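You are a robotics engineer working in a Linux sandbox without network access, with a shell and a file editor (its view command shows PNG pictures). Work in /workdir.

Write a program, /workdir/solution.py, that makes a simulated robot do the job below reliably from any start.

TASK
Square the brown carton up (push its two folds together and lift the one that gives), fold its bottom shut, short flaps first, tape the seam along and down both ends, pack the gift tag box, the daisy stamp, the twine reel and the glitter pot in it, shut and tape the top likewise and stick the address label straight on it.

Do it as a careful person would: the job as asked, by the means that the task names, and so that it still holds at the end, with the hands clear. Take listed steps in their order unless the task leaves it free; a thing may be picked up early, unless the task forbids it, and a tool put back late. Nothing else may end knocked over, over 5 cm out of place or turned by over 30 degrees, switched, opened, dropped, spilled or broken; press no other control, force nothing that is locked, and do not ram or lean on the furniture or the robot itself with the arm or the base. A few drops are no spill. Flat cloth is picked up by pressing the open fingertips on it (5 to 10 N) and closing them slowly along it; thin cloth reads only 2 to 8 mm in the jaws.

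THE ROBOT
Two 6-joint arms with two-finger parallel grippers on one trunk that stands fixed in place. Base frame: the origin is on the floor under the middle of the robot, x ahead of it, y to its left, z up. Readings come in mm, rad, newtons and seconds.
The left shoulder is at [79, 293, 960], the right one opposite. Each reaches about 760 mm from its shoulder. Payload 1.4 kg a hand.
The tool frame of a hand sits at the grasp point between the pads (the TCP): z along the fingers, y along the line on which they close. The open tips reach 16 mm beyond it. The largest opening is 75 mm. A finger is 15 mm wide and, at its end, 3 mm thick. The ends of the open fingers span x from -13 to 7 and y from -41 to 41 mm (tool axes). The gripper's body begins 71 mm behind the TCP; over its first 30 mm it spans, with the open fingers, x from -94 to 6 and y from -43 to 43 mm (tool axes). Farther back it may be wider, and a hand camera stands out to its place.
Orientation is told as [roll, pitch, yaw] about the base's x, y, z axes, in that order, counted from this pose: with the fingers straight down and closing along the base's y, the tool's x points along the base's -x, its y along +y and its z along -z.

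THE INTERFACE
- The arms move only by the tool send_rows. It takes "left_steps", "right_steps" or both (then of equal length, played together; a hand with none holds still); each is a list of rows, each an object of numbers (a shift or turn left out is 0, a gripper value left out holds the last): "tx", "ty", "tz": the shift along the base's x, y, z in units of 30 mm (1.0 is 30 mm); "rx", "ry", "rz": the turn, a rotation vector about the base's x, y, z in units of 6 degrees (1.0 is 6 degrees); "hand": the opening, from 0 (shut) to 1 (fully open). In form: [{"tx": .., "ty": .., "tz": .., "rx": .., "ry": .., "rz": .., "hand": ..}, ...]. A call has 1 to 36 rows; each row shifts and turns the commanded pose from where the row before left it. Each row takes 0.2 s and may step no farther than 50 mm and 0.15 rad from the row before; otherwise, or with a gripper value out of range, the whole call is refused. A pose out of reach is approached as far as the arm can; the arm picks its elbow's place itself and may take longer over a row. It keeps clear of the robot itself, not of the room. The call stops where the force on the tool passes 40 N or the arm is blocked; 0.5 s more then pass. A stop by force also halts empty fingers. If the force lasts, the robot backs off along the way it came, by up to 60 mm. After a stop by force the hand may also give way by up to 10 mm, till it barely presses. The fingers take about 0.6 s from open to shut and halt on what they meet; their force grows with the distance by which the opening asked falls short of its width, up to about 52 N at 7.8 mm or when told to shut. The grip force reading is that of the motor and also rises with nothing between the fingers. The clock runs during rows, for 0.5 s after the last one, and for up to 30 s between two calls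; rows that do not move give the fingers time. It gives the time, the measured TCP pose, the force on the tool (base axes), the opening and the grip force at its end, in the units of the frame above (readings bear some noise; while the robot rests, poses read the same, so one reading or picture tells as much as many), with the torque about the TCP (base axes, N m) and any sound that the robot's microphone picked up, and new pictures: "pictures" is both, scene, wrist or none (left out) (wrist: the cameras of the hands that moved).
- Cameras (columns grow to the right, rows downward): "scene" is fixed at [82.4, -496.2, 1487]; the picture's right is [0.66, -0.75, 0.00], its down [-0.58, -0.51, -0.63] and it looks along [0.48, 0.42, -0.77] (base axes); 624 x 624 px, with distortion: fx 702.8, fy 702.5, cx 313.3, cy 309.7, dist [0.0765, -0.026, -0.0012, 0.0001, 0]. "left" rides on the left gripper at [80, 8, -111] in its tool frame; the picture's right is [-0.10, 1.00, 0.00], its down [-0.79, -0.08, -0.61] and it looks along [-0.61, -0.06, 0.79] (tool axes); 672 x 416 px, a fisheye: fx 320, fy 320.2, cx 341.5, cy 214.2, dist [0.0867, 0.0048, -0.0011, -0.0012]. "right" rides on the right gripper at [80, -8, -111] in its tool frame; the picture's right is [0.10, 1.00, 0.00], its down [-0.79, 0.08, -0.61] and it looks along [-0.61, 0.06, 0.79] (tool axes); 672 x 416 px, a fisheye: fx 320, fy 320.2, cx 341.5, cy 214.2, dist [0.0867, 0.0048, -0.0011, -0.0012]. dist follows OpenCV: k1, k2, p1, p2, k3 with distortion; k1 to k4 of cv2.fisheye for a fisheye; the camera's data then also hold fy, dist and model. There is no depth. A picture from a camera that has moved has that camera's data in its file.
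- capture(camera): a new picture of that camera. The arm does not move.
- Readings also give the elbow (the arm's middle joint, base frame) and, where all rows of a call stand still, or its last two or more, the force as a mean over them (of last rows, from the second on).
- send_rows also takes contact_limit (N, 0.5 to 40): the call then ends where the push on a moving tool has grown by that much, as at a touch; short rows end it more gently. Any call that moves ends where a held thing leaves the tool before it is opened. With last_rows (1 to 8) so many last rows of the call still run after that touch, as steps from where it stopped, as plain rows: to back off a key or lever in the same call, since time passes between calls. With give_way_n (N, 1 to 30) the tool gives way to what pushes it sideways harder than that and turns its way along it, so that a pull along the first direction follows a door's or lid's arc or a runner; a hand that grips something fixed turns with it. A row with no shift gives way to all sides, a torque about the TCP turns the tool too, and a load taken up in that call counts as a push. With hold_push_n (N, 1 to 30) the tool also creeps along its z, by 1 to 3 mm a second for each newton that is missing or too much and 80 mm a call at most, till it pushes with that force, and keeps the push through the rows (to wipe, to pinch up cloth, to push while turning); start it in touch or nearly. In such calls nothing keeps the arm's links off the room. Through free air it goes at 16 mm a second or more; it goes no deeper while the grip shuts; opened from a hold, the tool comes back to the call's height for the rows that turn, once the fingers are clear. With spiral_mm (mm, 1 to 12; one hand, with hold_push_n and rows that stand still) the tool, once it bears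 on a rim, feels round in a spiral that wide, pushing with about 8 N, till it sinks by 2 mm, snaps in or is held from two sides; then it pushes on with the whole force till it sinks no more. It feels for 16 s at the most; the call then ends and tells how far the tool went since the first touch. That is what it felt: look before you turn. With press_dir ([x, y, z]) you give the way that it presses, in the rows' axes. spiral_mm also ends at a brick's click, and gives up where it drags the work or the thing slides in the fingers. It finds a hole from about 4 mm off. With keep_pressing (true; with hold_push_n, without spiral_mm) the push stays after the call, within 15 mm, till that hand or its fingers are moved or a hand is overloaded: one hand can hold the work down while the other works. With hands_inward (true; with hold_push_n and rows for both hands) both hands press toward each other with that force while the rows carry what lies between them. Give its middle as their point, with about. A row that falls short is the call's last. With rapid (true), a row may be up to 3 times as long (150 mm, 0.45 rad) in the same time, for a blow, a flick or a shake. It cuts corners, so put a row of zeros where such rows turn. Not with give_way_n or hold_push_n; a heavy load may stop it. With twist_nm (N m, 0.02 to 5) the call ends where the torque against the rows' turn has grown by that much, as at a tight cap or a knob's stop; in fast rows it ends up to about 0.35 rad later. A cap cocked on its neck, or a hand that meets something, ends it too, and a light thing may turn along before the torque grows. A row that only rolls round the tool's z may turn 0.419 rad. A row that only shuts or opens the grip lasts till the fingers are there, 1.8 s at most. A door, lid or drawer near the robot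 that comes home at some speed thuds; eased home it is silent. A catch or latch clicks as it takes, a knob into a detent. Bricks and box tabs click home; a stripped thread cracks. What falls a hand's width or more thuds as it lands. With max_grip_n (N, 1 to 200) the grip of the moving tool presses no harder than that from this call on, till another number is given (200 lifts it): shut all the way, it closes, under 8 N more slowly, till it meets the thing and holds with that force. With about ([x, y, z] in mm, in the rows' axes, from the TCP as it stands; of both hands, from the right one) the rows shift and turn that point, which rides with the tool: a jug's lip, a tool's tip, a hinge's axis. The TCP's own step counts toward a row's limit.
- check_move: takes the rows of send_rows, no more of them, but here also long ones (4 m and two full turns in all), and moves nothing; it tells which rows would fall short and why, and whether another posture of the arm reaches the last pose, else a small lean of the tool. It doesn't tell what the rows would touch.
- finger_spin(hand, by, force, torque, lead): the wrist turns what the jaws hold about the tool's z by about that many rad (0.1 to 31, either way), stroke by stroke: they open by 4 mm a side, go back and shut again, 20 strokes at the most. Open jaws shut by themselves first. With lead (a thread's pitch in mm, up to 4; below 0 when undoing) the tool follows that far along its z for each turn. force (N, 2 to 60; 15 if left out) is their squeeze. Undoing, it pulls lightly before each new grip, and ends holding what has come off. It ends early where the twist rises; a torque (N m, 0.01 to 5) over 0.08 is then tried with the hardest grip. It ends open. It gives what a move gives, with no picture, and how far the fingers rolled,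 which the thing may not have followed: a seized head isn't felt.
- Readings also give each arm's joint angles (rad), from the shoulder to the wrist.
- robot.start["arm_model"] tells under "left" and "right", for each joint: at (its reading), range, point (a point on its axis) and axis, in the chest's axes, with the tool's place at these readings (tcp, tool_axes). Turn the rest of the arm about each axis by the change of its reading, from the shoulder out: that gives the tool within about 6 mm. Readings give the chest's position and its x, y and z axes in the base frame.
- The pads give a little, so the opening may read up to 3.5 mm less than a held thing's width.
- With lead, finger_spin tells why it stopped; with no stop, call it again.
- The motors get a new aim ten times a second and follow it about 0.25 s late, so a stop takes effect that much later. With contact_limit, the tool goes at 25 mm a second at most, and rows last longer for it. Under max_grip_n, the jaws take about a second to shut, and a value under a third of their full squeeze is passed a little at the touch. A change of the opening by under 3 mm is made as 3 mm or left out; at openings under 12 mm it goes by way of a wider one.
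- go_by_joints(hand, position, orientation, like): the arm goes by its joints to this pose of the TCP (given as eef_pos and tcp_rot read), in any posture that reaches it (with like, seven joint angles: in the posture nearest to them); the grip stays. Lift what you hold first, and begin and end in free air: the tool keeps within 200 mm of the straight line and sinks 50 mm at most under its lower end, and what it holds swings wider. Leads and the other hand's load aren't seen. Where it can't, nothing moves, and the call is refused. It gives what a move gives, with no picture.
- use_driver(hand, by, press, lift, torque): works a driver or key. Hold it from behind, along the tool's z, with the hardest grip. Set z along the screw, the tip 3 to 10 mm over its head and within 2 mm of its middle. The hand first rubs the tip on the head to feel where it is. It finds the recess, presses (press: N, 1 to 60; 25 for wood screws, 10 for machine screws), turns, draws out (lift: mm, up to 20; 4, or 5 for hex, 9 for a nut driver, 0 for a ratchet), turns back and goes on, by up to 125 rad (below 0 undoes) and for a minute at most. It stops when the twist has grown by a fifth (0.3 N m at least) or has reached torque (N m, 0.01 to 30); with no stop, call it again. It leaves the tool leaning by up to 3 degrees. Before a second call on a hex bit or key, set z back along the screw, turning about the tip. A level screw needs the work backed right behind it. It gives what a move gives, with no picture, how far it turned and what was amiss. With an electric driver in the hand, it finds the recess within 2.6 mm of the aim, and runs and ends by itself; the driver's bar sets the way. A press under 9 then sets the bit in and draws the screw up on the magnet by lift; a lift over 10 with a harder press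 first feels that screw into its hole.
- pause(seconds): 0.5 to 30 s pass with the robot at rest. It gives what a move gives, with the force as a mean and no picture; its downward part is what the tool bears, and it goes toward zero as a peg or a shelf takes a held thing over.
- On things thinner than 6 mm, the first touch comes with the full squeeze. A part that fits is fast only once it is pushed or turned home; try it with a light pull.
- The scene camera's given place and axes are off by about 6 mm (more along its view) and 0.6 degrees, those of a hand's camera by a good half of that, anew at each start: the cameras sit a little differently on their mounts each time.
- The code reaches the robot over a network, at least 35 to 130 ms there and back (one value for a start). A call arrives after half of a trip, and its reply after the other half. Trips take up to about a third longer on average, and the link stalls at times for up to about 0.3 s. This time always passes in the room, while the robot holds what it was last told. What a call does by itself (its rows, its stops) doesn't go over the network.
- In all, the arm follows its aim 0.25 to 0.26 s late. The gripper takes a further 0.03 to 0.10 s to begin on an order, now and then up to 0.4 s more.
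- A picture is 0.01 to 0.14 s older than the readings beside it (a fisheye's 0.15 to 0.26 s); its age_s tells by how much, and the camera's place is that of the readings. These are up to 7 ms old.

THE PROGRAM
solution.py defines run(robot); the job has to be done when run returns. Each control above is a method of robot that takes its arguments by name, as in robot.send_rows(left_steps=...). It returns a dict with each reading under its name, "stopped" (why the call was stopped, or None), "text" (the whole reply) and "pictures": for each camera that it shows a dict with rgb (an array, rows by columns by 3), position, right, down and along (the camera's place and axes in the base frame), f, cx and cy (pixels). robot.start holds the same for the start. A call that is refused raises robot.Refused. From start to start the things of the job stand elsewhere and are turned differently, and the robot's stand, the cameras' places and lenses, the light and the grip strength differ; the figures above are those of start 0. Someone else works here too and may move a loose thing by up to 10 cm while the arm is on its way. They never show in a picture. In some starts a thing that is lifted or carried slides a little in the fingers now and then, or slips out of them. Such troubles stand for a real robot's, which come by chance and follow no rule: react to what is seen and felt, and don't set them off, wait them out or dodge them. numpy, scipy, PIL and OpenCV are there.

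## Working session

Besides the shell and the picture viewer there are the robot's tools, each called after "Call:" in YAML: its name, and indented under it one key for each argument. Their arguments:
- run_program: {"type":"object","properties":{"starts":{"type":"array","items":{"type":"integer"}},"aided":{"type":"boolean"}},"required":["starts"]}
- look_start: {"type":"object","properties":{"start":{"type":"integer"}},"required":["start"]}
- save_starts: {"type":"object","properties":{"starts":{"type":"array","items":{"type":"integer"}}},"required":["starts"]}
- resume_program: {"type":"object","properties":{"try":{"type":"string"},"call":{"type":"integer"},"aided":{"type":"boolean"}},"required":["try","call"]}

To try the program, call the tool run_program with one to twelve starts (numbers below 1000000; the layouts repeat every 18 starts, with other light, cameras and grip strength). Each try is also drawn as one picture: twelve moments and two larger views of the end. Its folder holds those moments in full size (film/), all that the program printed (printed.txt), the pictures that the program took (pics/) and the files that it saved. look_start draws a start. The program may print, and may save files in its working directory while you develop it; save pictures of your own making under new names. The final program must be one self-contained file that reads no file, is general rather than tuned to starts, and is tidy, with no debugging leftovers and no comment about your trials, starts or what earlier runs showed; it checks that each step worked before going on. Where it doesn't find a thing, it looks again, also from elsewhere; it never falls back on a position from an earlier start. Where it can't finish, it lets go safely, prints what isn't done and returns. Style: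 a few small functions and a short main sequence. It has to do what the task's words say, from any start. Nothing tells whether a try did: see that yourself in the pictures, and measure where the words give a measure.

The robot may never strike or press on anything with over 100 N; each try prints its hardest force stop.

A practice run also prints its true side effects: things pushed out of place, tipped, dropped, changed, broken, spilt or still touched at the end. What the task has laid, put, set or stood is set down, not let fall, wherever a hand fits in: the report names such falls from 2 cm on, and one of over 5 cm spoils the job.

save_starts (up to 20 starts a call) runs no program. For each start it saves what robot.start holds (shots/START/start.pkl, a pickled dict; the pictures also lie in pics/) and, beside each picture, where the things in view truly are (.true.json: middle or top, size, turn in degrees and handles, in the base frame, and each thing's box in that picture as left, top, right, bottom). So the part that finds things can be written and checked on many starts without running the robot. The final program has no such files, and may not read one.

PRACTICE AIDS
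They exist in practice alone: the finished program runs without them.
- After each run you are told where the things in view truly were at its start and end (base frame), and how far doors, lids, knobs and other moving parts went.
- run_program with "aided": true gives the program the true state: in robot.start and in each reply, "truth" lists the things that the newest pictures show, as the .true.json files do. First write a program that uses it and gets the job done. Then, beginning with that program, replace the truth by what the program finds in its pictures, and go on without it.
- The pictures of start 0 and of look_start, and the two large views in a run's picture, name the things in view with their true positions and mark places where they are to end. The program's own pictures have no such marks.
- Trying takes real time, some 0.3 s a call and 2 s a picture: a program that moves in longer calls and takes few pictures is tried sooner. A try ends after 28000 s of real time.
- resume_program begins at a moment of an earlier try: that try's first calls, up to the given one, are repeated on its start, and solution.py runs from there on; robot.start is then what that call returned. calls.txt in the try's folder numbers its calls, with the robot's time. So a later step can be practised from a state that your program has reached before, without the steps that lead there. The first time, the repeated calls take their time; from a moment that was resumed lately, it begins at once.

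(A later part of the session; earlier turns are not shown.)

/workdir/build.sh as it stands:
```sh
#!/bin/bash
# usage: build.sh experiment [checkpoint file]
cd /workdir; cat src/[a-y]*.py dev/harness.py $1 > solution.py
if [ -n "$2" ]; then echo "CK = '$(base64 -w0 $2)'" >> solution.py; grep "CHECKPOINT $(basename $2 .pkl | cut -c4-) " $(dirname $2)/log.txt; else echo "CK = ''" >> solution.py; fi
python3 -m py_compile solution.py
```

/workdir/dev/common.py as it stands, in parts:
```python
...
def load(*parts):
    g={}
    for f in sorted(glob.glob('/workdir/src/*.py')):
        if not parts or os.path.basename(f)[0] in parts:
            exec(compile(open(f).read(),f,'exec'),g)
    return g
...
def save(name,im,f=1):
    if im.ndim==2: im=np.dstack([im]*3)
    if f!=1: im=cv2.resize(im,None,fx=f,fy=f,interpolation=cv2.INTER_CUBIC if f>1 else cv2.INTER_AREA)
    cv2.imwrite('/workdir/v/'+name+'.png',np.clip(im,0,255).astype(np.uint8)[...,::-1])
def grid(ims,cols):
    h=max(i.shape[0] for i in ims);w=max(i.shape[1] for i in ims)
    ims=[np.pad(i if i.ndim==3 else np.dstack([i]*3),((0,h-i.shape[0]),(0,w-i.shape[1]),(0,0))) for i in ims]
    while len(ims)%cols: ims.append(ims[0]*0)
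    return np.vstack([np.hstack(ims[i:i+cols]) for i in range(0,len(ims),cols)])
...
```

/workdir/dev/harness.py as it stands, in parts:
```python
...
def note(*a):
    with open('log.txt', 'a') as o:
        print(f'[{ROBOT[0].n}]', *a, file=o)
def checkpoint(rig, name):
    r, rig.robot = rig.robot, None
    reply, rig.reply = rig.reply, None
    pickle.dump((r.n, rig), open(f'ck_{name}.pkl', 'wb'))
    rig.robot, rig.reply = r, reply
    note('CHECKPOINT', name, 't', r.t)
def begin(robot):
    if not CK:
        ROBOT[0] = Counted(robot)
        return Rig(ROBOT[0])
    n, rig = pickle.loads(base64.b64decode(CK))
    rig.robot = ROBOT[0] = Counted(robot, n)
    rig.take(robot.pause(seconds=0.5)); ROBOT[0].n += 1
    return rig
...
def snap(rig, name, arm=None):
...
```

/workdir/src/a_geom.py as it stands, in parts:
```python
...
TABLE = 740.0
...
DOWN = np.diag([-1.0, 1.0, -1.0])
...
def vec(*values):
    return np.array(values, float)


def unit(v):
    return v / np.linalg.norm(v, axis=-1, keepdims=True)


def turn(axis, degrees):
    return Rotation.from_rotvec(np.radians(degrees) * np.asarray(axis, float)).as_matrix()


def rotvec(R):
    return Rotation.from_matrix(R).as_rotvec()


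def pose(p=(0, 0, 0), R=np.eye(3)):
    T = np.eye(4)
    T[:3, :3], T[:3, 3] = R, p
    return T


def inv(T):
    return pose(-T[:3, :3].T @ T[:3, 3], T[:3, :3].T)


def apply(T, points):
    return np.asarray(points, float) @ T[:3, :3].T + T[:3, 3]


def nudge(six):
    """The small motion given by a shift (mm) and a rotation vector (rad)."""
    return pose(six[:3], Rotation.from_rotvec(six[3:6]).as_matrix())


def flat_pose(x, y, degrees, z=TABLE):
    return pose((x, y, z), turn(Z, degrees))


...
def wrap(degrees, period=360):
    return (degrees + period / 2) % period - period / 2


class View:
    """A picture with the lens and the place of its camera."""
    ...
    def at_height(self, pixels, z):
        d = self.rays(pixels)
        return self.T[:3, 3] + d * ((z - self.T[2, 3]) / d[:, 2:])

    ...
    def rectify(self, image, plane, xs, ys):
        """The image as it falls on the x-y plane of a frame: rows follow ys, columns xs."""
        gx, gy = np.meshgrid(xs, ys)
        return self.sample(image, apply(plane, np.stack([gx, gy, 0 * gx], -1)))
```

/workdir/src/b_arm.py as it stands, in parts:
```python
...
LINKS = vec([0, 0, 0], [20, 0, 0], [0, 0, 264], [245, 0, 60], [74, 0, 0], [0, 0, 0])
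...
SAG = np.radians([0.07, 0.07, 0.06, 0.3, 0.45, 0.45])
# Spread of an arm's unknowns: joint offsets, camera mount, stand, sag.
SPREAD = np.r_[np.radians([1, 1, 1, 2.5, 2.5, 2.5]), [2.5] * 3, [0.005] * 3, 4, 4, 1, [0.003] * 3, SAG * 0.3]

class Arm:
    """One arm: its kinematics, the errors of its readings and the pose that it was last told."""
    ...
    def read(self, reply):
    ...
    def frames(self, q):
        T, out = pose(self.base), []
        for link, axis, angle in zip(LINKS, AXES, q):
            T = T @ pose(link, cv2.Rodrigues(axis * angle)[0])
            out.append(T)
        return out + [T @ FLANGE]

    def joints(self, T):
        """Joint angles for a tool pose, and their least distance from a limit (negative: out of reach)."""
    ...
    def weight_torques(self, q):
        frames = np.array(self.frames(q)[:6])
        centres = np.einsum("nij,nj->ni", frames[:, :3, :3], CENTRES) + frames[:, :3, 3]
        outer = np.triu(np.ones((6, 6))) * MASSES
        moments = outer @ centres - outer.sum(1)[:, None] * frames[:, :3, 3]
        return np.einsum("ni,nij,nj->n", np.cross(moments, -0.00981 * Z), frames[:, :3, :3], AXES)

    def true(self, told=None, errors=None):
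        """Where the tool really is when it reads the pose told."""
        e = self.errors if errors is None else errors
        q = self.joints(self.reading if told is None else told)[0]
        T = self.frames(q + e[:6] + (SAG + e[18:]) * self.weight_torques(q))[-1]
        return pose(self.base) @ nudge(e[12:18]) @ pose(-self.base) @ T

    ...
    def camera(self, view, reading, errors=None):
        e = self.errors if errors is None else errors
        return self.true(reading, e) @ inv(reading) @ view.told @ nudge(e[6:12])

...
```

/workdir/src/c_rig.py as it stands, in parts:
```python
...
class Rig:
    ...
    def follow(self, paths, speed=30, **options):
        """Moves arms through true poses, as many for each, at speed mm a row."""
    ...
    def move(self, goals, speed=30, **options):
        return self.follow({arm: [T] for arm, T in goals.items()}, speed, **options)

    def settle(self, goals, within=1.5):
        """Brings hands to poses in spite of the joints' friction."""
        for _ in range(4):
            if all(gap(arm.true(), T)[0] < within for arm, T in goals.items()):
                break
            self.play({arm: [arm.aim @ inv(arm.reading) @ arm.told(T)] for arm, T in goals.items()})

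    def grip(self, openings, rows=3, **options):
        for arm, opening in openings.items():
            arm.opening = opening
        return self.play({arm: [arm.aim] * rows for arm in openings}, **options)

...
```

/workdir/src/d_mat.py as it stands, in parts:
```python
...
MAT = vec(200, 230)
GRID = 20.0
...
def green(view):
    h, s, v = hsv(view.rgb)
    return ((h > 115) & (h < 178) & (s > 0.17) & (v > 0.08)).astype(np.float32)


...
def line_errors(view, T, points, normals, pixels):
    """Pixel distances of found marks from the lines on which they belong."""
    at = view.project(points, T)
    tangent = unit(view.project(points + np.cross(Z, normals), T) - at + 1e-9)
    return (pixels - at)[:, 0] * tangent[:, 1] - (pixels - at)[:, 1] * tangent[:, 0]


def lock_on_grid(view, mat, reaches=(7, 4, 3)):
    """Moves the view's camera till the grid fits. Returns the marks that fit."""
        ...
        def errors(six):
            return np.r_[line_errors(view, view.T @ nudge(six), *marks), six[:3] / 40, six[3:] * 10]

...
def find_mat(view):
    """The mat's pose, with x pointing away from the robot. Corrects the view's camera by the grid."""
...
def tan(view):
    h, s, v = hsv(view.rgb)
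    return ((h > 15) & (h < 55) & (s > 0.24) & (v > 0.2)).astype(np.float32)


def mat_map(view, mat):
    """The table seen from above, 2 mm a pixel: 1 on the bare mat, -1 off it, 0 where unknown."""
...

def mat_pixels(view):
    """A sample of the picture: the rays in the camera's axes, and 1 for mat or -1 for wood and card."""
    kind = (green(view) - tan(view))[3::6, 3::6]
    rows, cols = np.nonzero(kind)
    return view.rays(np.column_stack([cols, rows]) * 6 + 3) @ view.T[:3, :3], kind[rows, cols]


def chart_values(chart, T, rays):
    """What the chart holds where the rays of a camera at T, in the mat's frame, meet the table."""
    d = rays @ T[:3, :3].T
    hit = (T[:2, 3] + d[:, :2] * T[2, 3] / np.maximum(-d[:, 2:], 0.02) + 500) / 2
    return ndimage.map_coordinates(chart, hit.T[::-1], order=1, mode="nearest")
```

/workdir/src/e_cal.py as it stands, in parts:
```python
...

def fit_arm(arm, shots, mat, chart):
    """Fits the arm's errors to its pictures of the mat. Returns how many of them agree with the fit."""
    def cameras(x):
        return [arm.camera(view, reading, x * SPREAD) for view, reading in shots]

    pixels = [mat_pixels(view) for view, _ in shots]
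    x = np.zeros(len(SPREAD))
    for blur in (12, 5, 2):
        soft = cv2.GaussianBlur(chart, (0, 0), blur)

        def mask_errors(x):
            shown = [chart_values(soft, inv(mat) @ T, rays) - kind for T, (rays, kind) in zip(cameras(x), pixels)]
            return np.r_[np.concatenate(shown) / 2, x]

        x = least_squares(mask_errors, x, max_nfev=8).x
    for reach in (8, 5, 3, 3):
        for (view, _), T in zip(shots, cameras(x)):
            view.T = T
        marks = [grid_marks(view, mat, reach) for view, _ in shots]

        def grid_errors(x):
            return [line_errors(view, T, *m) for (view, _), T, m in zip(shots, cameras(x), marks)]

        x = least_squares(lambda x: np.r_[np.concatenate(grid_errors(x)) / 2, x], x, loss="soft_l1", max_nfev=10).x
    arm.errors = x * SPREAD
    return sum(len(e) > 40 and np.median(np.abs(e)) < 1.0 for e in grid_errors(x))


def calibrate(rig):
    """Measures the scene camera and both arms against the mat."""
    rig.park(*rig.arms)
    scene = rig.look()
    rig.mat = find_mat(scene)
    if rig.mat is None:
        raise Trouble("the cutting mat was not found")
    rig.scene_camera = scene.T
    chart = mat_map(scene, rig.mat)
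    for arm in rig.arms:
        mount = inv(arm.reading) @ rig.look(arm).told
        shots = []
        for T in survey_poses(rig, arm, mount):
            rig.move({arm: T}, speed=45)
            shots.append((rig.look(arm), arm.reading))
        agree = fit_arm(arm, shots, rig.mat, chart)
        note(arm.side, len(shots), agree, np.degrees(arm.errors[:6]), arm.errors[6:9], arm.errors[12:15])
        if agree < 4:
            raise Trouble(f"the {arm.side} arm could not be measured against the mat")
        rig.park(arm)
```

View /workdir/v/a.png

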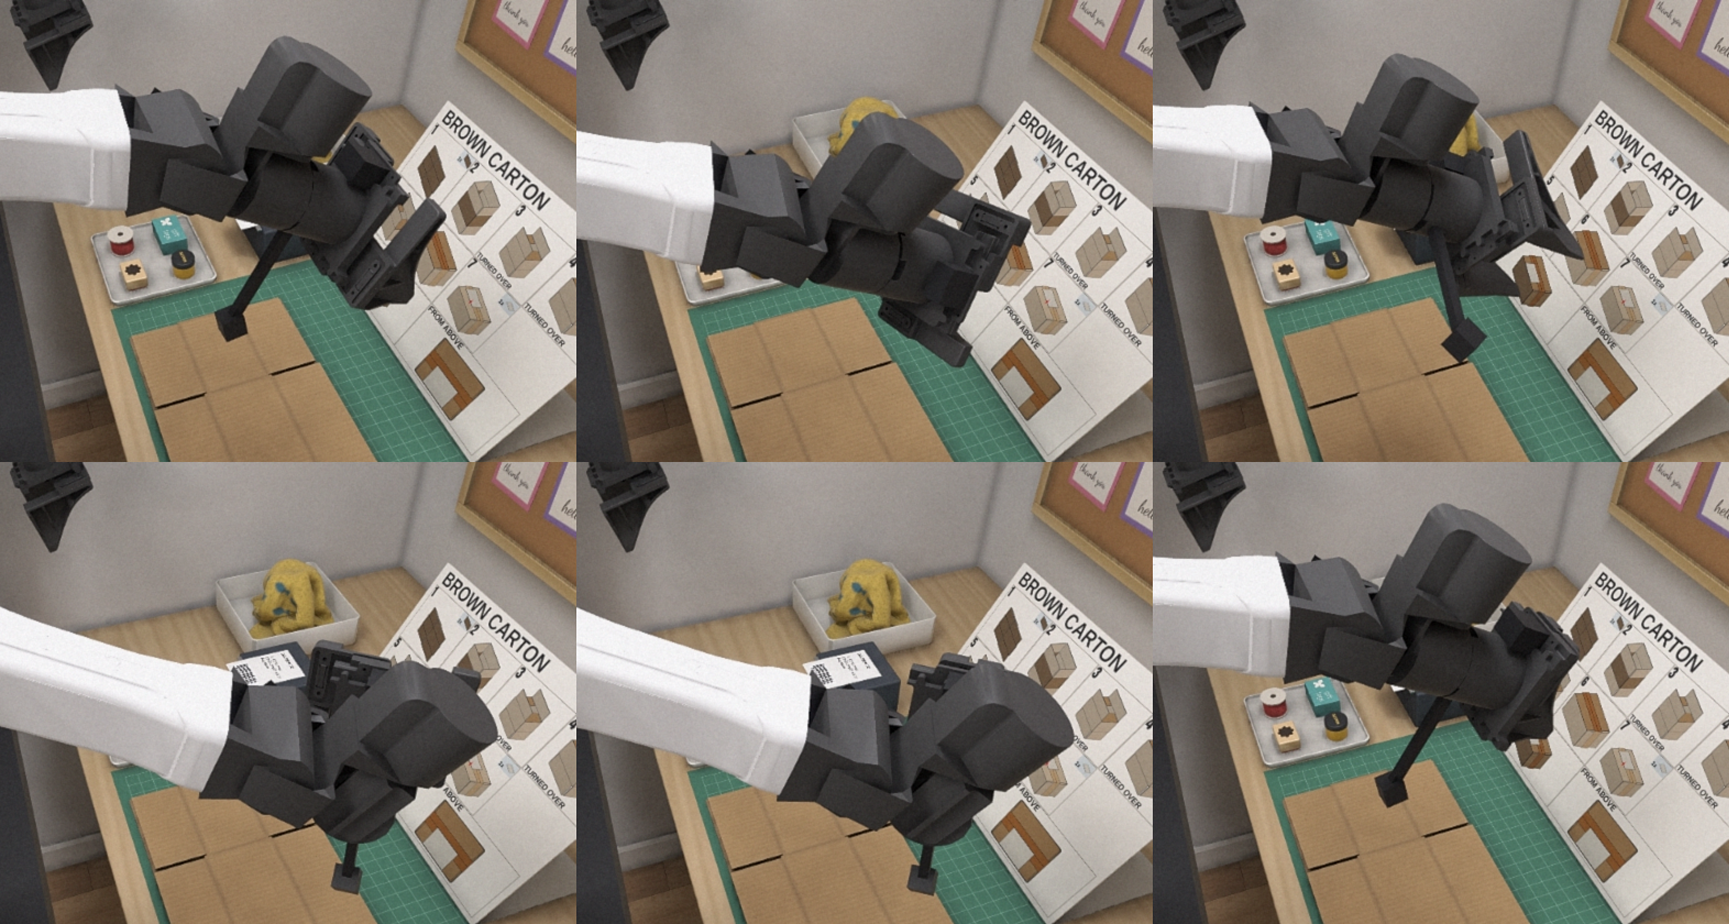

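```bash
cd /workdir/dev; cat > t8.py <<'E'
from common import *
G=load('a','b','c','d','e');globals().update(G)
sets={}
for d in ['004_start16','004_start5']:
  st,out=pickle.load(open(f'/workdir/runs/{d}/cal.pkl','rb'))
  sv=View(st['pictures']['scene']); mat=find_mat(sv); chart=mat_map(sv,mat)
  for side in ('right','left'):
    shots=[];aims=[]
    for o in out:
        if o['side']!=side: continue
        a=Arm(side);a.read(o['reply']);shots.append((View(o['reply']['pictures'][side]),a.reading));aims.append(o['aim'])
    n=fit_arm(a,shots,mat,chart)
    L=[]
    for (v,r),aim in zip(shots,aims):
        m=lock_on_grid(v,mat,(10,7,4,3))
        if m and line_errors(v,v.T,*m).std()<0.3 and len(m[0])>80:
            rays,kind=mat_pixels(v)
            c=[pose(GRID*mat[:3,:3]@vec(i,j,0))@v.T for i in(-1,0,1) for j in(-1,0,1)]
            sc=np.array([chart_values(chart,inv(mat)@T,rays)@kind for T in c]);v.T=c[sc.argmax()]
            T=v.T@inv(inv(r)@v.told)
            L.append((r,v.told,v.T,aim))
    sets[d,side]=L
pickle.dump(sets,open('calsets.pkl','wb'))
E
python3 t8.py; cat > t9.py <<'E'
from common import *
G=load('a','b','c','d','e');globals().update(G)
sets=pickle.load(open('calsets.pkl','rb'))
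groups=dict(off=[.05]*6,mount=[3]*3+[.006]*3,base=[4,4,1,.002,.002,.004],sag=[.003]*6,offpos=[.05]*6,basebig=[30]*3,tcp=[30]*3,links=[3]*18,lag=[.003]*6,flange=[.05]*3,world=[.05]*3)
def run(use):
  for (d,side),L in sets.items():
    a=Arm(side)
    sd=np.concatenate([groups[k] for k in use]);ix=np.cumsum([0]+[len(groups[k]) for k in use])
    pre=[(a.joints(r)[0],a.weight_torques(a.joints(r)[0]),inv(r)@t,T,np.sign(a.joints(r)[0]-a.joints(aim)[0])) for r,t,T,aim in L]
    def res(x,raw=False):
        P={k:np.zeros(len(v)) for k,v in groups.items()};P.update({k:(x*sd)[ix[i]:ix[i+1]] for i,k in enumerate(use)})
        G['LINKS']=LINKS+P['links'].reshape(6,3)
        out=[]
        for q,t,mount,T,lag in pre:
            qq=q+(SAG+P['sag'])*t+P['lag']*lag
            A=a.frames(qq+P['off'])[-1]
            if 'offpos' in use: A[:3,3]=a.frames(qq+P['offpos'])[-1][:3,3]
            A=pose(a.base+P['basebig'])@nudge(P['base'])@pose(-a.base)@A@nudge(np.r_[P['tcp'],P['flange']])
            A[:3,:3]=Rotation.from_rotvec(P['world']).as_matrix()@A[:3,:3]
            A=A@mount@nudge(P['mount'])
            out.append(np.r_[A[:3,3]-T[:3,3],np.degrees(rotvec(A[:3,:3]@T[:3,:3].T))])
        G['LINKS']=LINKS
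        if raw: return np.array(out),P
        return np.r_[(np.array(out)/[.7,.7,.7,.12,.12,.12]).ravel(),x]
    f=least_squares(res,np.zeros(len(sd)),loss='soft_l1');o,P=res(f.x,True)
    print('  ',d[4:],side,len(L),'cost',round(f.cost),np.sqrt((o**2).mean(0)),*[f"{k}{np.degrees(P[k]) if groups[k][0]<1 else P[k][:3]}" for k in use if k not in('links','sag','lag')])
for use in (['off','mount','base','sag'],['off','mount','base','sag','basebig'],['off','mount','base','sag','offpos'],['off','mount','base','sag','tcp'],['off','mount','base','sag','links'],['off','mount','base','sag','basebig','lag']):
    print(use);run(use)
E
python3 t9.py
```

```text
['off', 'mount', 'base', 'sag']
   start16 right 12 cost 78 [5.5  5.46 0.3  0.08 0.04 0.15] off[ 0.58 -0.24  0.07 -3.23 -1.36  2.3 ] mount[ 3.56 -1.05  3.09] base[-24.87  -1.82  -0.07]
   start16 left 13 cost 78 [5.78 1.43 0.92 0.4  0.14 0.12] off[-0.03 -0.36  0.47  1.06  1.88 -2.28] mount[ 5.22 -2.02  1.19] base[-4.62 -1.5  -0.79]
   start5 right 16 cost 70 [3.51 3.78 0.54 0.06 0.06 0.12] off[-0.16  0.13  0.52 -0.29 -0.15  1.35] mount[-0.35  2.41 -1.55] base[-0.18 -2.06  0.13]
   start5 left 16 cost 26 [0.24 0.8  0.28 0.08 0.06 0.13] off[ 0.27 -0.13  0.09 -0.78 -1.5  -2.32] mount[1.93 0.59 2.  ] base[-0.03  0.37 -0.21]
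['off', 'mount', 'base', 'sag', 'basebig']
   start16 right 12 cost 73 [5.51 5.47 0.31 0.08 0.04 0.15] off[ 0.58 -0.23  0.02 -3.16 -1.36  2.3 ] mount[ 3.59 -1.05  3.12] base[-0.34 -0.03 -0.  ] basebig[-24.66  -1.85  -0.34]
   start16 left 13 cost 76 [5.77 1.35 0.9  0.4  0.14 0.12] off[-0.01 -0.6   0.51  1.33  1.87 -2.25] mount[ 5.24 -1.62  0.95] base[-0.08 -0.03 -0.  ] basebig[-4.45 -1.83 -2.77]
   start5 right 16 cost 70 [3.53 3.77 0.53 0.06 0.06 0.12] off[-0.16  0.25  0.51 -0.4  -0.14  1.36] mount[-0.32  2.   -1.08] base[-0.01 -0.04  0.  ] basebig[-0.61 -2.42  1.46]
   start5 left 16 cost 26 [0.24 0.79 0.28 0.08 0.06 0.13] off[ 0.27 -0.17  0.09 -0.71 -1.5  -2.32] mount[1.94 0.65 1.94] base[ 0.    0.01 -0.  ] basebig[ 0.02  0.35 -0.64]
['off', 'mount', 'base', 'sag', 'offpos']
   start16 right 12 cost 76 [5.54 5.47 0.48 0.08 0.04 0.15] off[ 0.51 -1.15 -1.15 -1.15 -1.3   2.23] mount[ 3.8  -0.02  2.94] base[-23.19  -1.7    0.  ] offpos[ 0.62  0.15 -0.44 -2.24 -1.38  2.19]
   start16 left 13 cost 75 [5.69 1.4  0.82 0.4  0.14 0.12] off[-0.11  0.47  0.47  0.47  1.91 -2.4 ] mount[ 2.84 -0.99  1.03] base[-3.89 -2.88 -0.68] offpos[0.12 0.03 0.37 1.62 1.55 1.41]
   start5 right 16 cost 69 [3.47 3.76 0.52 0.06 0.05 0.12] off[-0.24  0.03  0.03  0.03 -0.14  1.27] mount[ 0.49  2.14 -1.43] base[-0.8  -3.1  -0.12] offpos[-0.27 -0.32  0.79 -0.86  0.38  0.32]
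   start5 left 16 cost 25 [0.27 0.75 0.26 0.08 0.06 0.12] off[ 0.23 -0.24 -0.24 -0.24 -1.49 -2.39] mount[0.28 0.86 1.77] base[ 0.63 -0.27 -0.23] offpos[ 0.35  0.03  0.06 -0.58 -1.51  0.08]
['off', 'mount', 'base', 'sag', 'tcp']
   start16 right 12 cost 77 [5.51 5.49 0.31 0.08 0.04 0.15] off[ 0.59 -0.28  0.04 -3.18 -1.36  2.23] mount[ 0.09 -0.01  0.06] base[-24.98  -1.87  -0.02] tcp[-0.73  3.79  3.38]
   start16 left 13 cost 77 [5.78 1.43 0.93 0.4  0.14 0.12] off[-0.02 -0.35  0.45  1.07  1.87 -2.35] mount[0.09 0.01 0.01] base[-4.65 -1.52 -0.72] tcp[0.39 5.41 2.29]
   start5 right 16 cost 69 [3.49 3.8  0.53 0.06 0.06 0.12] off[-0.17  0.16  0.58 -0.34 -0.13  1.36] mount[-0.02 -0.02 -0.06] base[-0.06 -1.79  0.03] tcp[-1.01 -0.28 -3.17]
   start5 left 16 cost 26 [0.24 0.8  0.28 0.08 0.06 0.13] off[ 0.27 -0.13  0.08 -0.77 -1.5  -2.37] mount[ 0.03 -0.02  0.06] base[-0.07  0.36 -0.2 ] tcp[-1.88  1.84  1.21]
['off', 'mount', 'base', 'sag', 'links']
   start16 right 12 cost 73 [5.54 5.39 0.29 0.08 0.04 0.15] off[ 0.51 -0.05 -0.57 -2.87 -1.35  2.24] mount[3.45 0.99 1.51] base[-19.05  -0.33  -0.07]
   start16 left 13 cost 75 [5.73 1.35 0.85 0.4  0.14 0.12] off[-0.02 -0.29  0.39  1.16  1.9  -2.27] mount[ 5.5  -0.65 -0.22] base[-2.19 -2.04 -0.07]
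   start5 right 16 cost 68 [3.38 3.7  0.48 0.06 0.05 0.12] off[-0.23 -0.25  0.92 -0.52 -0.16  1.27] mount[-0.17  1.58 -0.8 ] base[-0.13 -2.09 -0.  ]
   start5 left 16 cost 25 [0.17 0.74 0.25 0.07 0.06 0.13] off[ 0.3  -0.01  0.09 -0.64 -1.51 -2.29] mount[1.77 1.05 1.2 ] base[ 0.6   0.58 -0.04]
['off', 'mount', 'base', 'sag', 'basebig', 'lag']
   start16 right 12 cost 66 [5.44 5.68 0.29 0.06 0.04 0.1 ] off[ 0.59 -0.19  0.03 -3.07 -1.31  2.32] mount[ 3.3  -1.23  3.67] base[-0.35 -0.03 -0.  ] basebig[-25.31  -1.69  -0.22]
   start16 left 13 cost 71 [5.71 1.25 0.81 0.39 0.13 0.09] off[-0.01 -0.45  0.34  1.28  1.78 -2.28] mount[ 5.54 -1.46  1.43] base[-0.08 -0.03 -0.  ] basebig[-4.76 -1.86 -2.51]
   start5 right 16 cost 62 [3.61 3.61 0.45 0.06 0.05 0.09] off[-0.12 -0.38  0.53 -0.27 -0.38  1.28] mount[-0.56  2.67 -1.79] base[-0.   -0.04 -0.  ] basebig[-0.05 -2.2  -0.06]
   start5 left 16 cost 20 [0.22 0.57 0.23 0.07 0.04 0.1 ] off[ 0.25 -0.03 -0.19 -0.64 -1.52 -2.31] mount[2.01 0.87 1.26] base[ 0.    0.01 -0.  ] basebig[ 0.02  0.36 -1.22]
```

```bash
cd /workdir/dev; cat > t6.py <<'E'
from common import *
G=load('a','b','c','d');globals().update(G)
st,out=pickle.load(open(f'/workdir/runs/004_start16/cal.pkl','rb'))
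sv=View(st['pictures']['scene']); mat=find_mat(sv); chart=mat_map(sv,mat)
sets=pickle.load(open('calsets.pkl','rb'))
ims=[]
span=np.arange(-260,260,1.0)
def draw(v):
    r=v.rectify(v.rgb,mat,span,-span)
    cv2.rectangle(r,(60,30),(460,490),(255,0,0),1)
    c=apply(inv(mat),[[299,-35,740],[551,-395,740]]).astype(int)
    cv2.rectangle(r,(260+c[0,0],260-c[0,1]),(260+c[1,0],260-c[1,1]),(0,0,255),1)
    return r
ims.append(draw(sv))
for side,ks in (('right',(0,1,4)),('left',(1,2))):
  for k in ks:
    r,t,T,aim=sets['004_start16',side][k]
    o=[o for o in out if np.allclose(o['aim'],aim)][0]
    ims.append(draw(View(o['reply']['pictures'][side],T)))
save('a',grid(ims,3),1)
E
python3 t6.py
```

```text
(no output)
```

View /workdir/v/a.png

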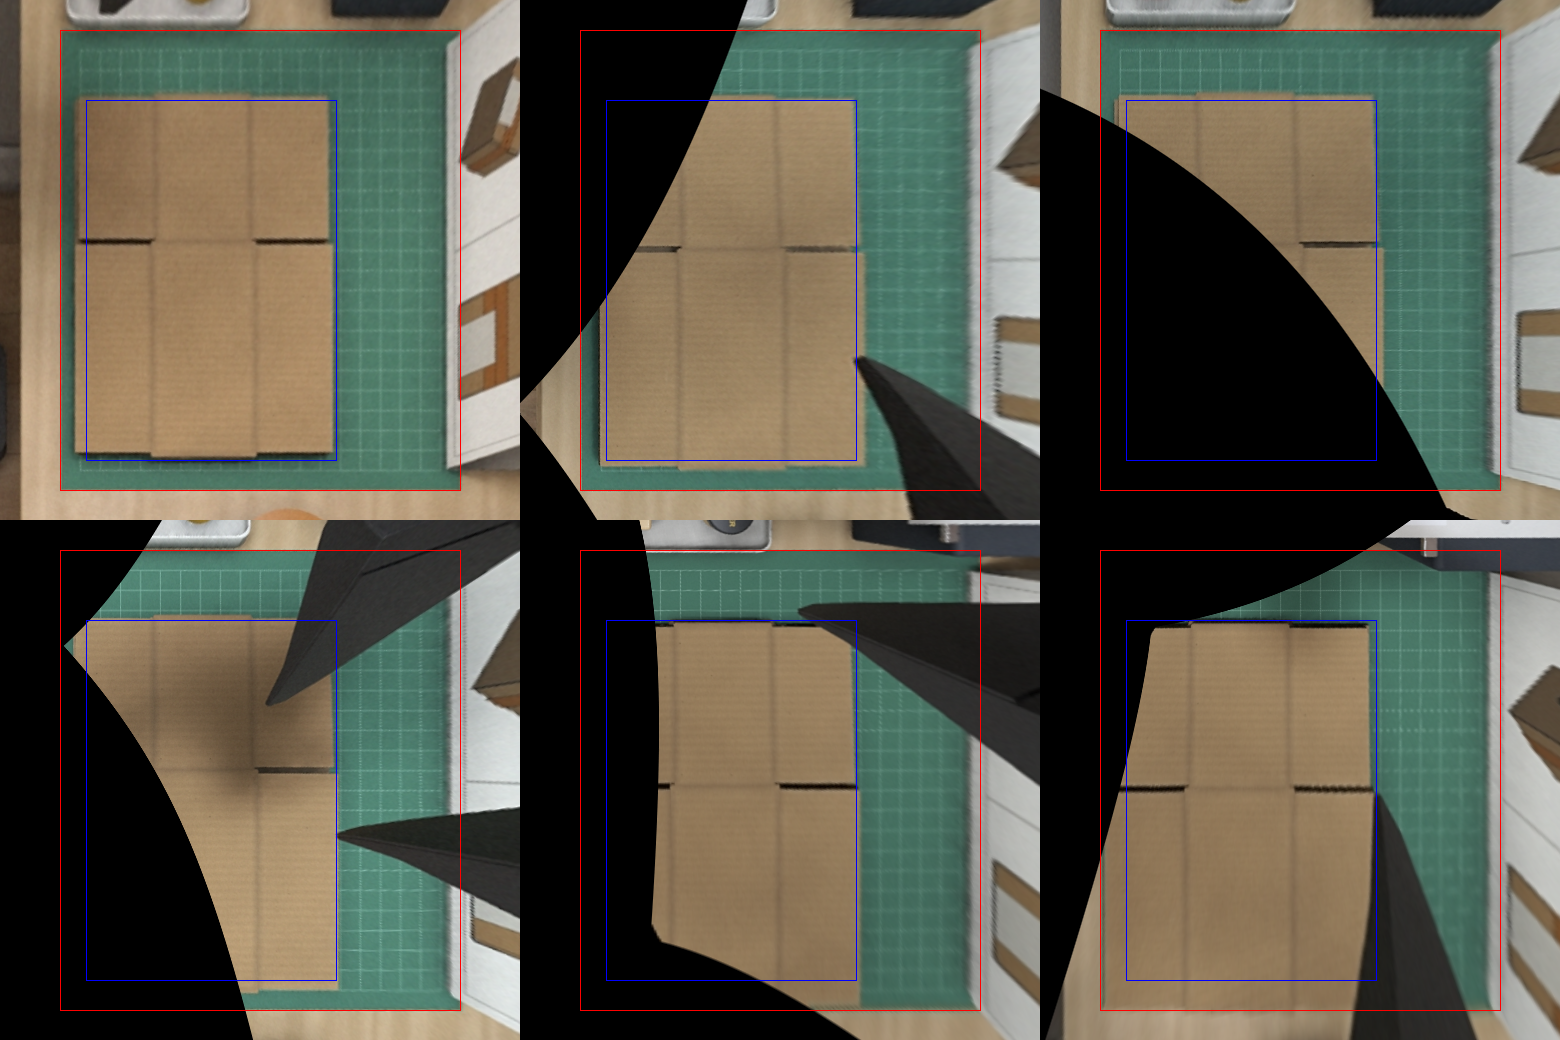

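```bash
cd /workdir; python3 - <<'E'
s=open('src/b_arm.py').read()
s=s.replace("np.radians([1, 1, 1, 2.5, 2.5, 2.5]), [2.5] * 3, [0.005] * 3, 4, 4, 1, [0.003] * 3,","np.radians([0.4, 0.4, 0.4, 2.5, 2.5, 2.5]), [2.5] * 3, [0.005] * 3, 15, 15, 3, 0.001, 0.001, 0.006,")
open('src/b_arm.py','w').write(s)
s=open('src/e_cal.py').read()
s=s.replace("return np.r_[np.concatenate(shown) / 2, x]","return np.r_[np.concatenate(shown) / 4, x]")
s=s.replace('''np.r_[np.concatenate(grid_errors(x)) / 2, x], x, loss="soft_l1", max_nfev=10''','''np.r_[np.concatenate(grid_errors(x)) / 2, x], x, loss="soft_l1", max_nfev=10''')
open('src/e_cal.py','w').write(s)
E
cd dev; cat > t8.py <<'E'
from common import *
import time
G=load('a','b','c','d','e');globals().update(G)
for d in ['004_start16','004_start5']:
  st,out=pickle.load(open(f'/workdir/runs/{d}/cal.pkl','rb'))
  sv=View(st['pictures']['scene']); mat=find_mat(sv); chart=mat_map(sv,mat)
  for side in ('right','left'):
    shots=[];aims=[]
    for o in out:
        if o['side']!=side: continue
        a=Arm(side);a.read(o['reply']);shots.append((View(o['reply']['pictures'][side]),a.reading));aims.append(o['aim'])
    tests=[pose(p,R@DOWN) for p in((400,-100,760),(400,0,950)) for R in (turn(Y,-20),turn(Y,-30)@turn(Z,80),turn(Y,-80))]
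    ref=None
    for sub in (shots,shots[:8],shots[8:]):
        t=time.time();n=fit_arm(a,sub,mat,chart)
        P=np.array([a.true(T)[:3,3] for T in tests]); ref=P if ref is None else ref
        print(d[4:],side,n,np.degrees(a.errors[:6]),a.errors[6:9],a.errors[12:15],np.linalg.norm(P-ref,axis=1),round(time.time()-t,1))
E
python3 t8.py
```

```text
start16 right 12 [-0.06 -0.69  1.57 -4.77 -0.44  1.14] [-0.86  3.57  2.28] [-25.52   4.26   1.46] [0. 0. 0. 0. 0. 0.] 13.4
start16 right 7 [ 0.8   0.    0.2  -3.68 -0.96  2.42] [-3.5  -5.2  -3.47] [-16.16  -1.51   1.38] [ 6.6   6.17 11.74  5.28  4.37  7.63] 8.3
start16 right 8 [-0.17 -0.34  3.64 -7.7  -0.88  1.27] [-7.35 -0.68  8.92] [-33.62  13.44  17.46] [12.84 14.27 22.01 10.86 11.01 12.58] 8.4
start16 left 14 [ 0.16 -0.3   0.6   1.37  1.6  -2.03] [ 6.83 -1.18  0.89] [-5.07 -5.83  0.09] [0. 0. 0. 0. 0. 0.] 15.0
start16 left 8 [-0.09 -1.08  1.24  1.15  1.89 -2.59] [ 7.38 -0.39 -2.23] [ 0.04 -4.64  0.76] [1.49 1.13 1.5  2.66 2.66 1.92] 8.4
start16 left 8 [ 0.29 -0.76  0.28  1.89  1.48 -1.77] [ 4.5  -2.18  0.29] [-5.59 -3.42 -1.56] [2.59 2.05 1.71 4.05 3.65 3.21] 9.2
start5 right 16 [ 0.25 -0.18  1.08 -0.74 -0.03  1.83] [-1.15  1.71  0.97] [ 4.37 -8.59  2.  ] [0. 0. 0. 0. 0. 0.] 15.3
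start5 right 8 [ 0.17 -0.64  0.71 -0.13 -0.13  1.44] [1.35 1.14 1.2 ] [ 5.87 -6.26  2.12] [3.58 4.12 4.16 3.47 3.92 3.22] 8.9
start5 right 8 [-0.28 -0.4   0.13 -0.06  0.45  0.88] [-1.66  3.39  1.12] [-1.08 -5.54  1.01] [1.76 2.51 4.49 2.26 1.26 1.28] 7.7
start5 left 15 [ 0.1  -1.04  0.92 -0.8  -1.54 -2.4 ] [2.03 0.94 1.3 ] [ 3.19  1.45 -1.94] [0. 0. 0. 0. 0. 0.] 15.8
start5 left 8 [ 0.15 -1.8   1.   -0.86 -1.6  -2.31] [2.37 0.13 1.21] [4.31 0.26 0.74] [4.53 4.44 4.49 3.08 2.82 2.64] 8.6
start5 left 8 [ 0.09 -1.85  0.96 -0.33 -1.4  -2.42] [2.78 2.6  0.33] [ 5.3   0.64 -5.18] [1.19 1.44 2.1  1.41 1.9  2.2 ] 8.6
```

```bash
cd /workdir; python3 - <<'E'
s=open('src/d_mat.py').read()
s=s[:s.index('def mat_pixels')]+'''def catch_grid(view, mat, doubt):
    """Tries tilts, turns and heights of the camera till the mat's lines fall on one lattice, and shifts that onto the grid."""
    light = np.log(view.rgb.astype(np.float32).sum(2) + 1)
    ridge = cv2.GaussianBlur(light, (0, 0), 0.8) - cv2.GaussianBlur(light, (0, 0), 2.5)
    T = inv(mat) @ view.T
    rows, cols = np.nonzero((ridge > 0.012) & (cv2.erode(green(view), np.ones((11, 11))) > 0))
    if len(rows) < 300:
        return False
    rays = view.rays(np.column_stack([cols, rows])) @ mat[:3, :3]
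    rays = rays[-rays[:, 2] > T[2, 3] / 520]
    rays = rays[::len(rays) // 700 + 1].astype(np.float32)
    tilts, best = np.arange(-doubt, doubt + 0.1), (-1,)
    trials = [(turn(Z, yaw), T[2, 3] + lift) for yaw in tilts[::2] for lift in range(-21, 22, 7)]
    spread = np.float32([R[:2, :2] * height * 2 * np.pi / GRID for R, height in trials])
    for R in (turn(X, a) @ turn(Y, b) for a in tilts for b in tilts):
        d = rays @ R.T.astype(np.float32)
        phase = spread @ (d[:, :2] / -d[:, 2:]).T
        waves = np.cos(phase).sum(2) + 1j * np.sin(phase).sum(2)
        k = np.abs(waves).sum(1).argmax()
        if np.abs(waves[k]).sum() > best[0]:
            best = np.abs(waves[k]).sum(), trials[k][0] @ R, trials[k][1], np.angle(waves[k])
    _, R, height, phase = best
    place = T[:2, 3] + wrap(MAT - phase * GRID / (2 * np.pi) - T[:2, 3], GRID)
    view.T = mat @ pose((*place, height), R @ T[:3, :3])
    return True


def choose_cell(view, mat, chart):
    """Shifts the camera by whole cells to where the mat's outline fits the chart."""
    kind = (green(view) - tan(view))[2::4, 2::4]
    rows, cols = np.nonzero(kind)
    hits = apply(inv(mat), view.at_height(np.column_stack([cols, rows]) * 4 + 2, TABLE))[:, :2]
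    shifts = [GRID * vec(i, j) for i in range(-2, 3) for j in range(-2, 3)]
    scores = [ndimage.map_coordinates(chart, ((hits + shift + 500) / 2).T[::-1], order=0) @ kind[rows, cols] for shift in shifts]
    view.T = pose(mat[:3, :2] @ shifts[np.argmax(scores)]) @ view.T


def lock_hand_view(view, mat, chart):
    """Finds a hand camera's true pose from the mat. Returns the marks that fit, or None."""
    if not catch_grid(view, mat, 8):
        return None
    choose_cell(view, mat, chart)
    marks = lock_on_grid(view, mat, (5, 3, 3))
    return marks if marks and len(marks[0]) > 60 and line_errors(view, view.T, *marks).std() < 0.33 else None
'''
open('src/d_mat.py','w').write(s)
s=open('src/e_cal.py').read()
a=s.index('def fit_arm');b=s.index('def calibrate')
s=s[:a]+'''def fit_arm(arm, shots, mat, chart):
    """Fits the arm's errors to its pictures of the mat. Returns how many of them agree with the fit."""
    shots = [(view, reading) for view, reading in shots if lock_hand_view(view, mat, chart)]

    def misses(x):
        offs = [inv(view.T) @ arm.camera(view, reading, x * SPREAD) for view, reading in shots]
        return np.reshape([np.r_[T[:3, 3] / 0.6, rotvec(T[:3, :3]) / 0.002] for T in offs], (-1, 6))

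    x = np.zeros(len(SPREAD))
    for loss in ("soft_l1", "linear"):
        x = least_squares(lambda x: np.r_[misses(x).ravel(), x], x, loss=loss, max_nfev=25).x
        note(np.linalg.norm(misses(x), axis=1))
        shots = [shot for shot, miss in zip(shots, misses(x)) if np.linalg.norm(miss) < 7]
    arm.errors = x * SPREAD
    return len(shots)


'''+s[b:]
open('src/e_cal.py','w').write(s)
E
cd dev; sed -i "s/globals().update(G)/G['note']=lambda *a:None;globals().update(G)/; s/t=time.time();n=/[setattr(v,'T',v.told) for v,_ in sub];t=time.time();n=/" t8.py; python3 t8.py
```

```text
start16 right 15 [ 0.32 -0.43 -0.56 -3.1  -1.33  2.34] [ 3.54 -1.02  4.18] [-25.32  -1.9   -0.02] [0. 0. 0. 0. 0. 0.] 5.5
start16 right 8 [ 0.35 -0.4  -0.45 -3.34 -1.44  2.36] [ 3.42 -1.03  3.77] [-25.13  -2.11   0.7 ] [0.2  0.37 1.02 0.56 0.33 0.48] 2.7
start16 right 7 [ 0.19 -0.55 -0.56 -3.07 -1.21  2.13] [ 3.38 -0.84  4.76] [-25.82  -0.18  -0.11] [0.59 0.75 0.81 0.57 0.74 0.79] 2.6
start16 left 13 [-0.01 -0.65  0.3   1.46  1.9  -2.16] [ 5.2  -1.49  1.48] [-5.05 -1.87 -2.32] [0. 0. 0. 0. 0. 0.] 5.3
start16 left 7 [-0.09 -0.5   0.46  1.16  1.99 -2.31] [ 5.54 -1.13  0.83] [-4.18 -1.22 -1.11] [0.79 0.5  0.88 1.16 0.84 0.18] 2.8
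start16 left 6 [ 0.13 -0.72  0.2   1.42  1.97 -1.89] [ 4.26 -2.8   1.87] [-6.5  -1.86 -1.27] [1.91 1.8  1.95 2.03 2.   2.22] 2.9
start5 right 14 [-0.15 -0.28 -0.01 -0.04 -0.5   0.97] [-0.04  2.21 -1.45] [-1.7  -1.45  0.23] [0. 0. 0. 0. 0. 0.] 5.5
start5 right 8 [-0.11 -0.32  0.06 -0.18 -0.67  0.96] [ 1.54  0.11 -0.32] [-1.89 -1.27  3.37] [2.59 2.92 3.31 2.44 2.73 3.02] 2.8
start5 right 6 [-0.26 -0.38  0.01 -0.15 -0.52  0.78] [-0.82  1.81 -0.73] [-3.6  -0.93  1.6 ] [1.78 1.81 2.13 1.41 1.45 1.85] 2.6
start5 left 16 [ 0.16 -0.59 -0.01 -0.67 -1.51 -2.29] [1.91 0.98 1.53] [ 0.14  0.24 -0.77] [0. 0. 0. 0. 0. 0.] 5.8
start5 left 8 [ 0.19 -0.6   0.01 -0.76 -1.62 -2.26] [2.35 0.91 0.39] [ 1.03 -0.41 -0.67] [1.19 1.11 1.2  1.4  1.3  1.33] 2.7
start5 left 8 [ 0.12 -0.75  0.02 -0.6  -1.42 -2.34] [1.75 0.88 1.72] [ 0.36  0.85 -1.07] [0.69 0.64 0.54 0.85 0.84 0.79] 2.9
```

```bash
cd /workdir; cat >> src/b_arm.py <<'E'


TIP = vec(-3, 0, 16)


def facing(along, camera_side):
    """The tool's axes with the fingers along one direction and the camera on the given side."""
    z = unit(vec(*along))
    x = unit(camera_side - z * (z @ camera_side))
    return np.column_stack([x, np.cross(z, x), z])


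def tip_at(point, R):
    return pose(point - R @ TIP, R)
E
cat > dev/e1.py <<'E'

def run(robot):
    rig=begin(robot)
    calibrate(rig)
    checkpoint(rig,'cal')
    snap(rig,'start')
    L,R=rig.arms
    C=flat_pose(425-9,-140-2,0)
    P=lambda *p: apply(C,p)
    RL=facing((0.25,-0.62,-1),vec(-1,0,0))
    RR=facing((0,0.6,-1),Y)
    rig.grip({L:0})
    rig.move({L:tip_at(P(0,125,80),RL),R:tip_at(P(0,-280,100),RR)})
    g={L:tip_at(P(0,113,3),RL),R:tip_at(P(0,-272,4),RR)}
    rig.move(g,speed=15);rig.settle(g)
    snap(rig,'ready');snap(rig,'readyL',L);snap(rig,'readyR',R)
    def at(a,r): return tip_at(P(0,-105-r*np.cos(np.radians(a)),3+r*np.sin(np.radians(a))),RR)
    rig.move({R:at(0,135)},speed=5);snap(rig,'push')
    for a in (10,25,45,70,90,105):
        rig.follow({R:[at(a-5,138),at(a,138)]},speed=10);snap(rig,f'a{a}')
    rig.move({R:at(60,200)},speed=10);snap(rig,'free')
    rig.robot.pause(seconds=5);snap(rig,'free5')
E
./build.sh dev/e1.py
cat > dev/sheet.py <<'E'
from common import *
import re
d=sorted(glob.glob('/workdir/runs/*'),key=os.path.getmtime)[-1] if sys.argv[1]=='last' else '/workdir/runs/'+sys.argv[1]
fs=sorted(glob.glob(d+'/s_*.png'))
sel=sys.argv[2] if len(sys.argv)>2 else ''
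if sel: fs=[fs[int(i)] for i in sel.split(',') if int(i)<len(fs)]
crop=[int(x) for x in sys.argv[3].split(',')] if len(sys.argv)>3 else [60,100,540,580]
size=int(sys.argv[4]) if len(sys.argv)>4 else 380
cols=int(sys.argv[5]) if len(sys.argv)>5 else 4
ims=[]
for f in fs:
    im=cv2.imread(f)[...,::-1]
    if im.shape[0]==624: im=im[crop[1]:crop[3],crop[0]:crop[2]]
    im=cv2.resize(im,(size,int(size*im.shape[0]/im.shape[1])),interpolation=cv2.INTER_AREA if size<im.shape[1] else cv2.INTER_CUBIC)
    cv2.putText(im,os.path.basename(f)[2:-4],(3,14),0,.5,(255,255,0),1);ims.append(im)
save('a',grid(ims,cols));print(d)
E
```

```text
(no output)
```

Call:
run_program:
  starts: [16]
  aided: true

```text
start 16: the program ran to its end; ended at 112 s after 87 calls; force stops 0; side effects: none; picture: runs/007_start16/film.png
truly, at the start (base frame, mm): brown carton middle [425.0, -140.0, 742.0], turned -90.0 degrees; gift tag box middle [422.0, 160.0, 758.0], turned -90.0 degrees; brown carton inside top [380.0, -140.0, 818.0], turned -90.0 degrees; daisy stamp middle [338.0, 83.0, 756.0], turned -90.0 degrees; twine reel middle [338.0, 167.0, 761.0], turned -90.0 degrees; glitter pot middle [422.0, 75.0, 761.0], turned -90.0 degrees; address label middle [579.0, 105.0, 815.0], turned -90.0 degrees; brown carton left bottom flap middle [340.0, -110.0, 748.0], turned to 0.0 degrees (shut 90.0, open 0.0); brown carton front bottom flap middle [336.0, -140.0, 742.0], turned to 0.0 degrees (shut 90.0, open 0.0); picking tray middle [380.0, 125.0, 746.0], turned -90.0 degrees; brown carton left wall middle [425.0, -110.0, 748.0], turned to 2.0 degrees (shut 90.0, open 0.0); brown carton back bottom flap middle [336.0, -290.0, 751.0], turned to 0.0 degrees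 (shut 90.0, open 0.0); brown carton left top flap middle [510.0, -110.0, 748.0], turned to 0.0 degrees (shut 90.0, open 0.0); brown carton back wall middle [425.0, -290.0, 751.0], turned to 178.0 degrees (shut 90.0, open 0.0); brown carton front top flap middle [514.0, -140.0, 742.0], turned to 0.0 degrees (shut 90.0, open 0.0); brown carton right bottom flap middle [340.0, -320.0, 744.0], turned to -0.0 degrees (shut 90.0, open 0.0)
truly, at the end (base frame, mm): brown carton middle [425.0, -140.0, 742.0], turned -90.0 degrees; gift tag box middle [422.0, 160.0, 758.0], turned -90.0 degrees; brown carton inside top [380.0, -140.0, 818.0], turned -90.0 degrees; daisy stamp middle [338.0, 83.0, 756.0], turned -90.0 degrees; glitter pot middle [422.0, 75.0, 761.0], turned -90.0 degrees; address label middle [579.0, 105.0, 815.0], turned -90.0 degrees; brown carton left wall middle [425.0, -110.0, 748.0], turned to 2.0 degrees (shut 90.0, open 0.0); brown carton left bottom flap middle [340.0, -110.0, 748.0], turned to 0.0 degrees (shut 90.0, open 0.0); brown carton left top flap middle [510.0, -110.0, 748.0], turned to 0.0 degrees (shut 90.0, open 0.0); brown carton front bottom flap middle [336.0, -140.0, 742.0], turned to 0.0 degrees (shut 90.0, open 0.0); brown carton front top flap middle [514.0, -140.0, 742.0], turned to 0.0 degrees (shut 90.0, open 0.0); picking tray middle [380.0, 125.0, 746.0], turned -90.0 degrees; brown carton right wall middle [425.0, -320.0, 744.0], turned to 2.0 degrees (shut 90.0, open 0.0); brown carton back wall middle [425.0, -290.0, 751.0], turned to 178.0 degrees (shut 90.0, open 0.0); brown carton right top flap middle [510.0, -320.0, 744.0], turned to -0.0 degrees (shut 90.0, open 0.0); brown carton right bottom flap middle [340.0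, -320.0, 744.0], turned to -0.0 degrees (shut 90.0, open 0.0)
truly, parts that move: brown carton left bottom flap turns from 90 (shut) to 0 (open) degrees: 0 at the start, 0 to 0 on the way, 0 at the end; brown carton front bottom flap turns from 90 (shut) to 0 (open) degrees: 0 at the start, 0 to 0 on the way, 0 at the end; brown carton left wall turns from 90 (shut) to 0 (open) degrees: 2 at the start, 2 to 2 on the way, 2 at the end; brown carton back bottom flap turns from 90 (shut) to 0 (open) degrees: 0 at the start, 0 to 0 on the way, 0 at the end; brown carton left top flap turns from 90 (shut) to 0 (open) degrees: 0 at the start, 0 to 0 on the way, 0 at the end; brown carton back wall turns from 90 (shut) to 0 (open) degrees: 178 at the start, 178 to 178 on the way, 178 at the end; brown carton front top flap turns from 90 (shut) to 0 (open) degrees: 0 at the start, 0 to 0 on the way, 0 at the end; brown carton right bottom flap turns from 90 (shut) to 0 (open) degrees: -0 at the start, -0 to -0 on the way, -0 at the end
```

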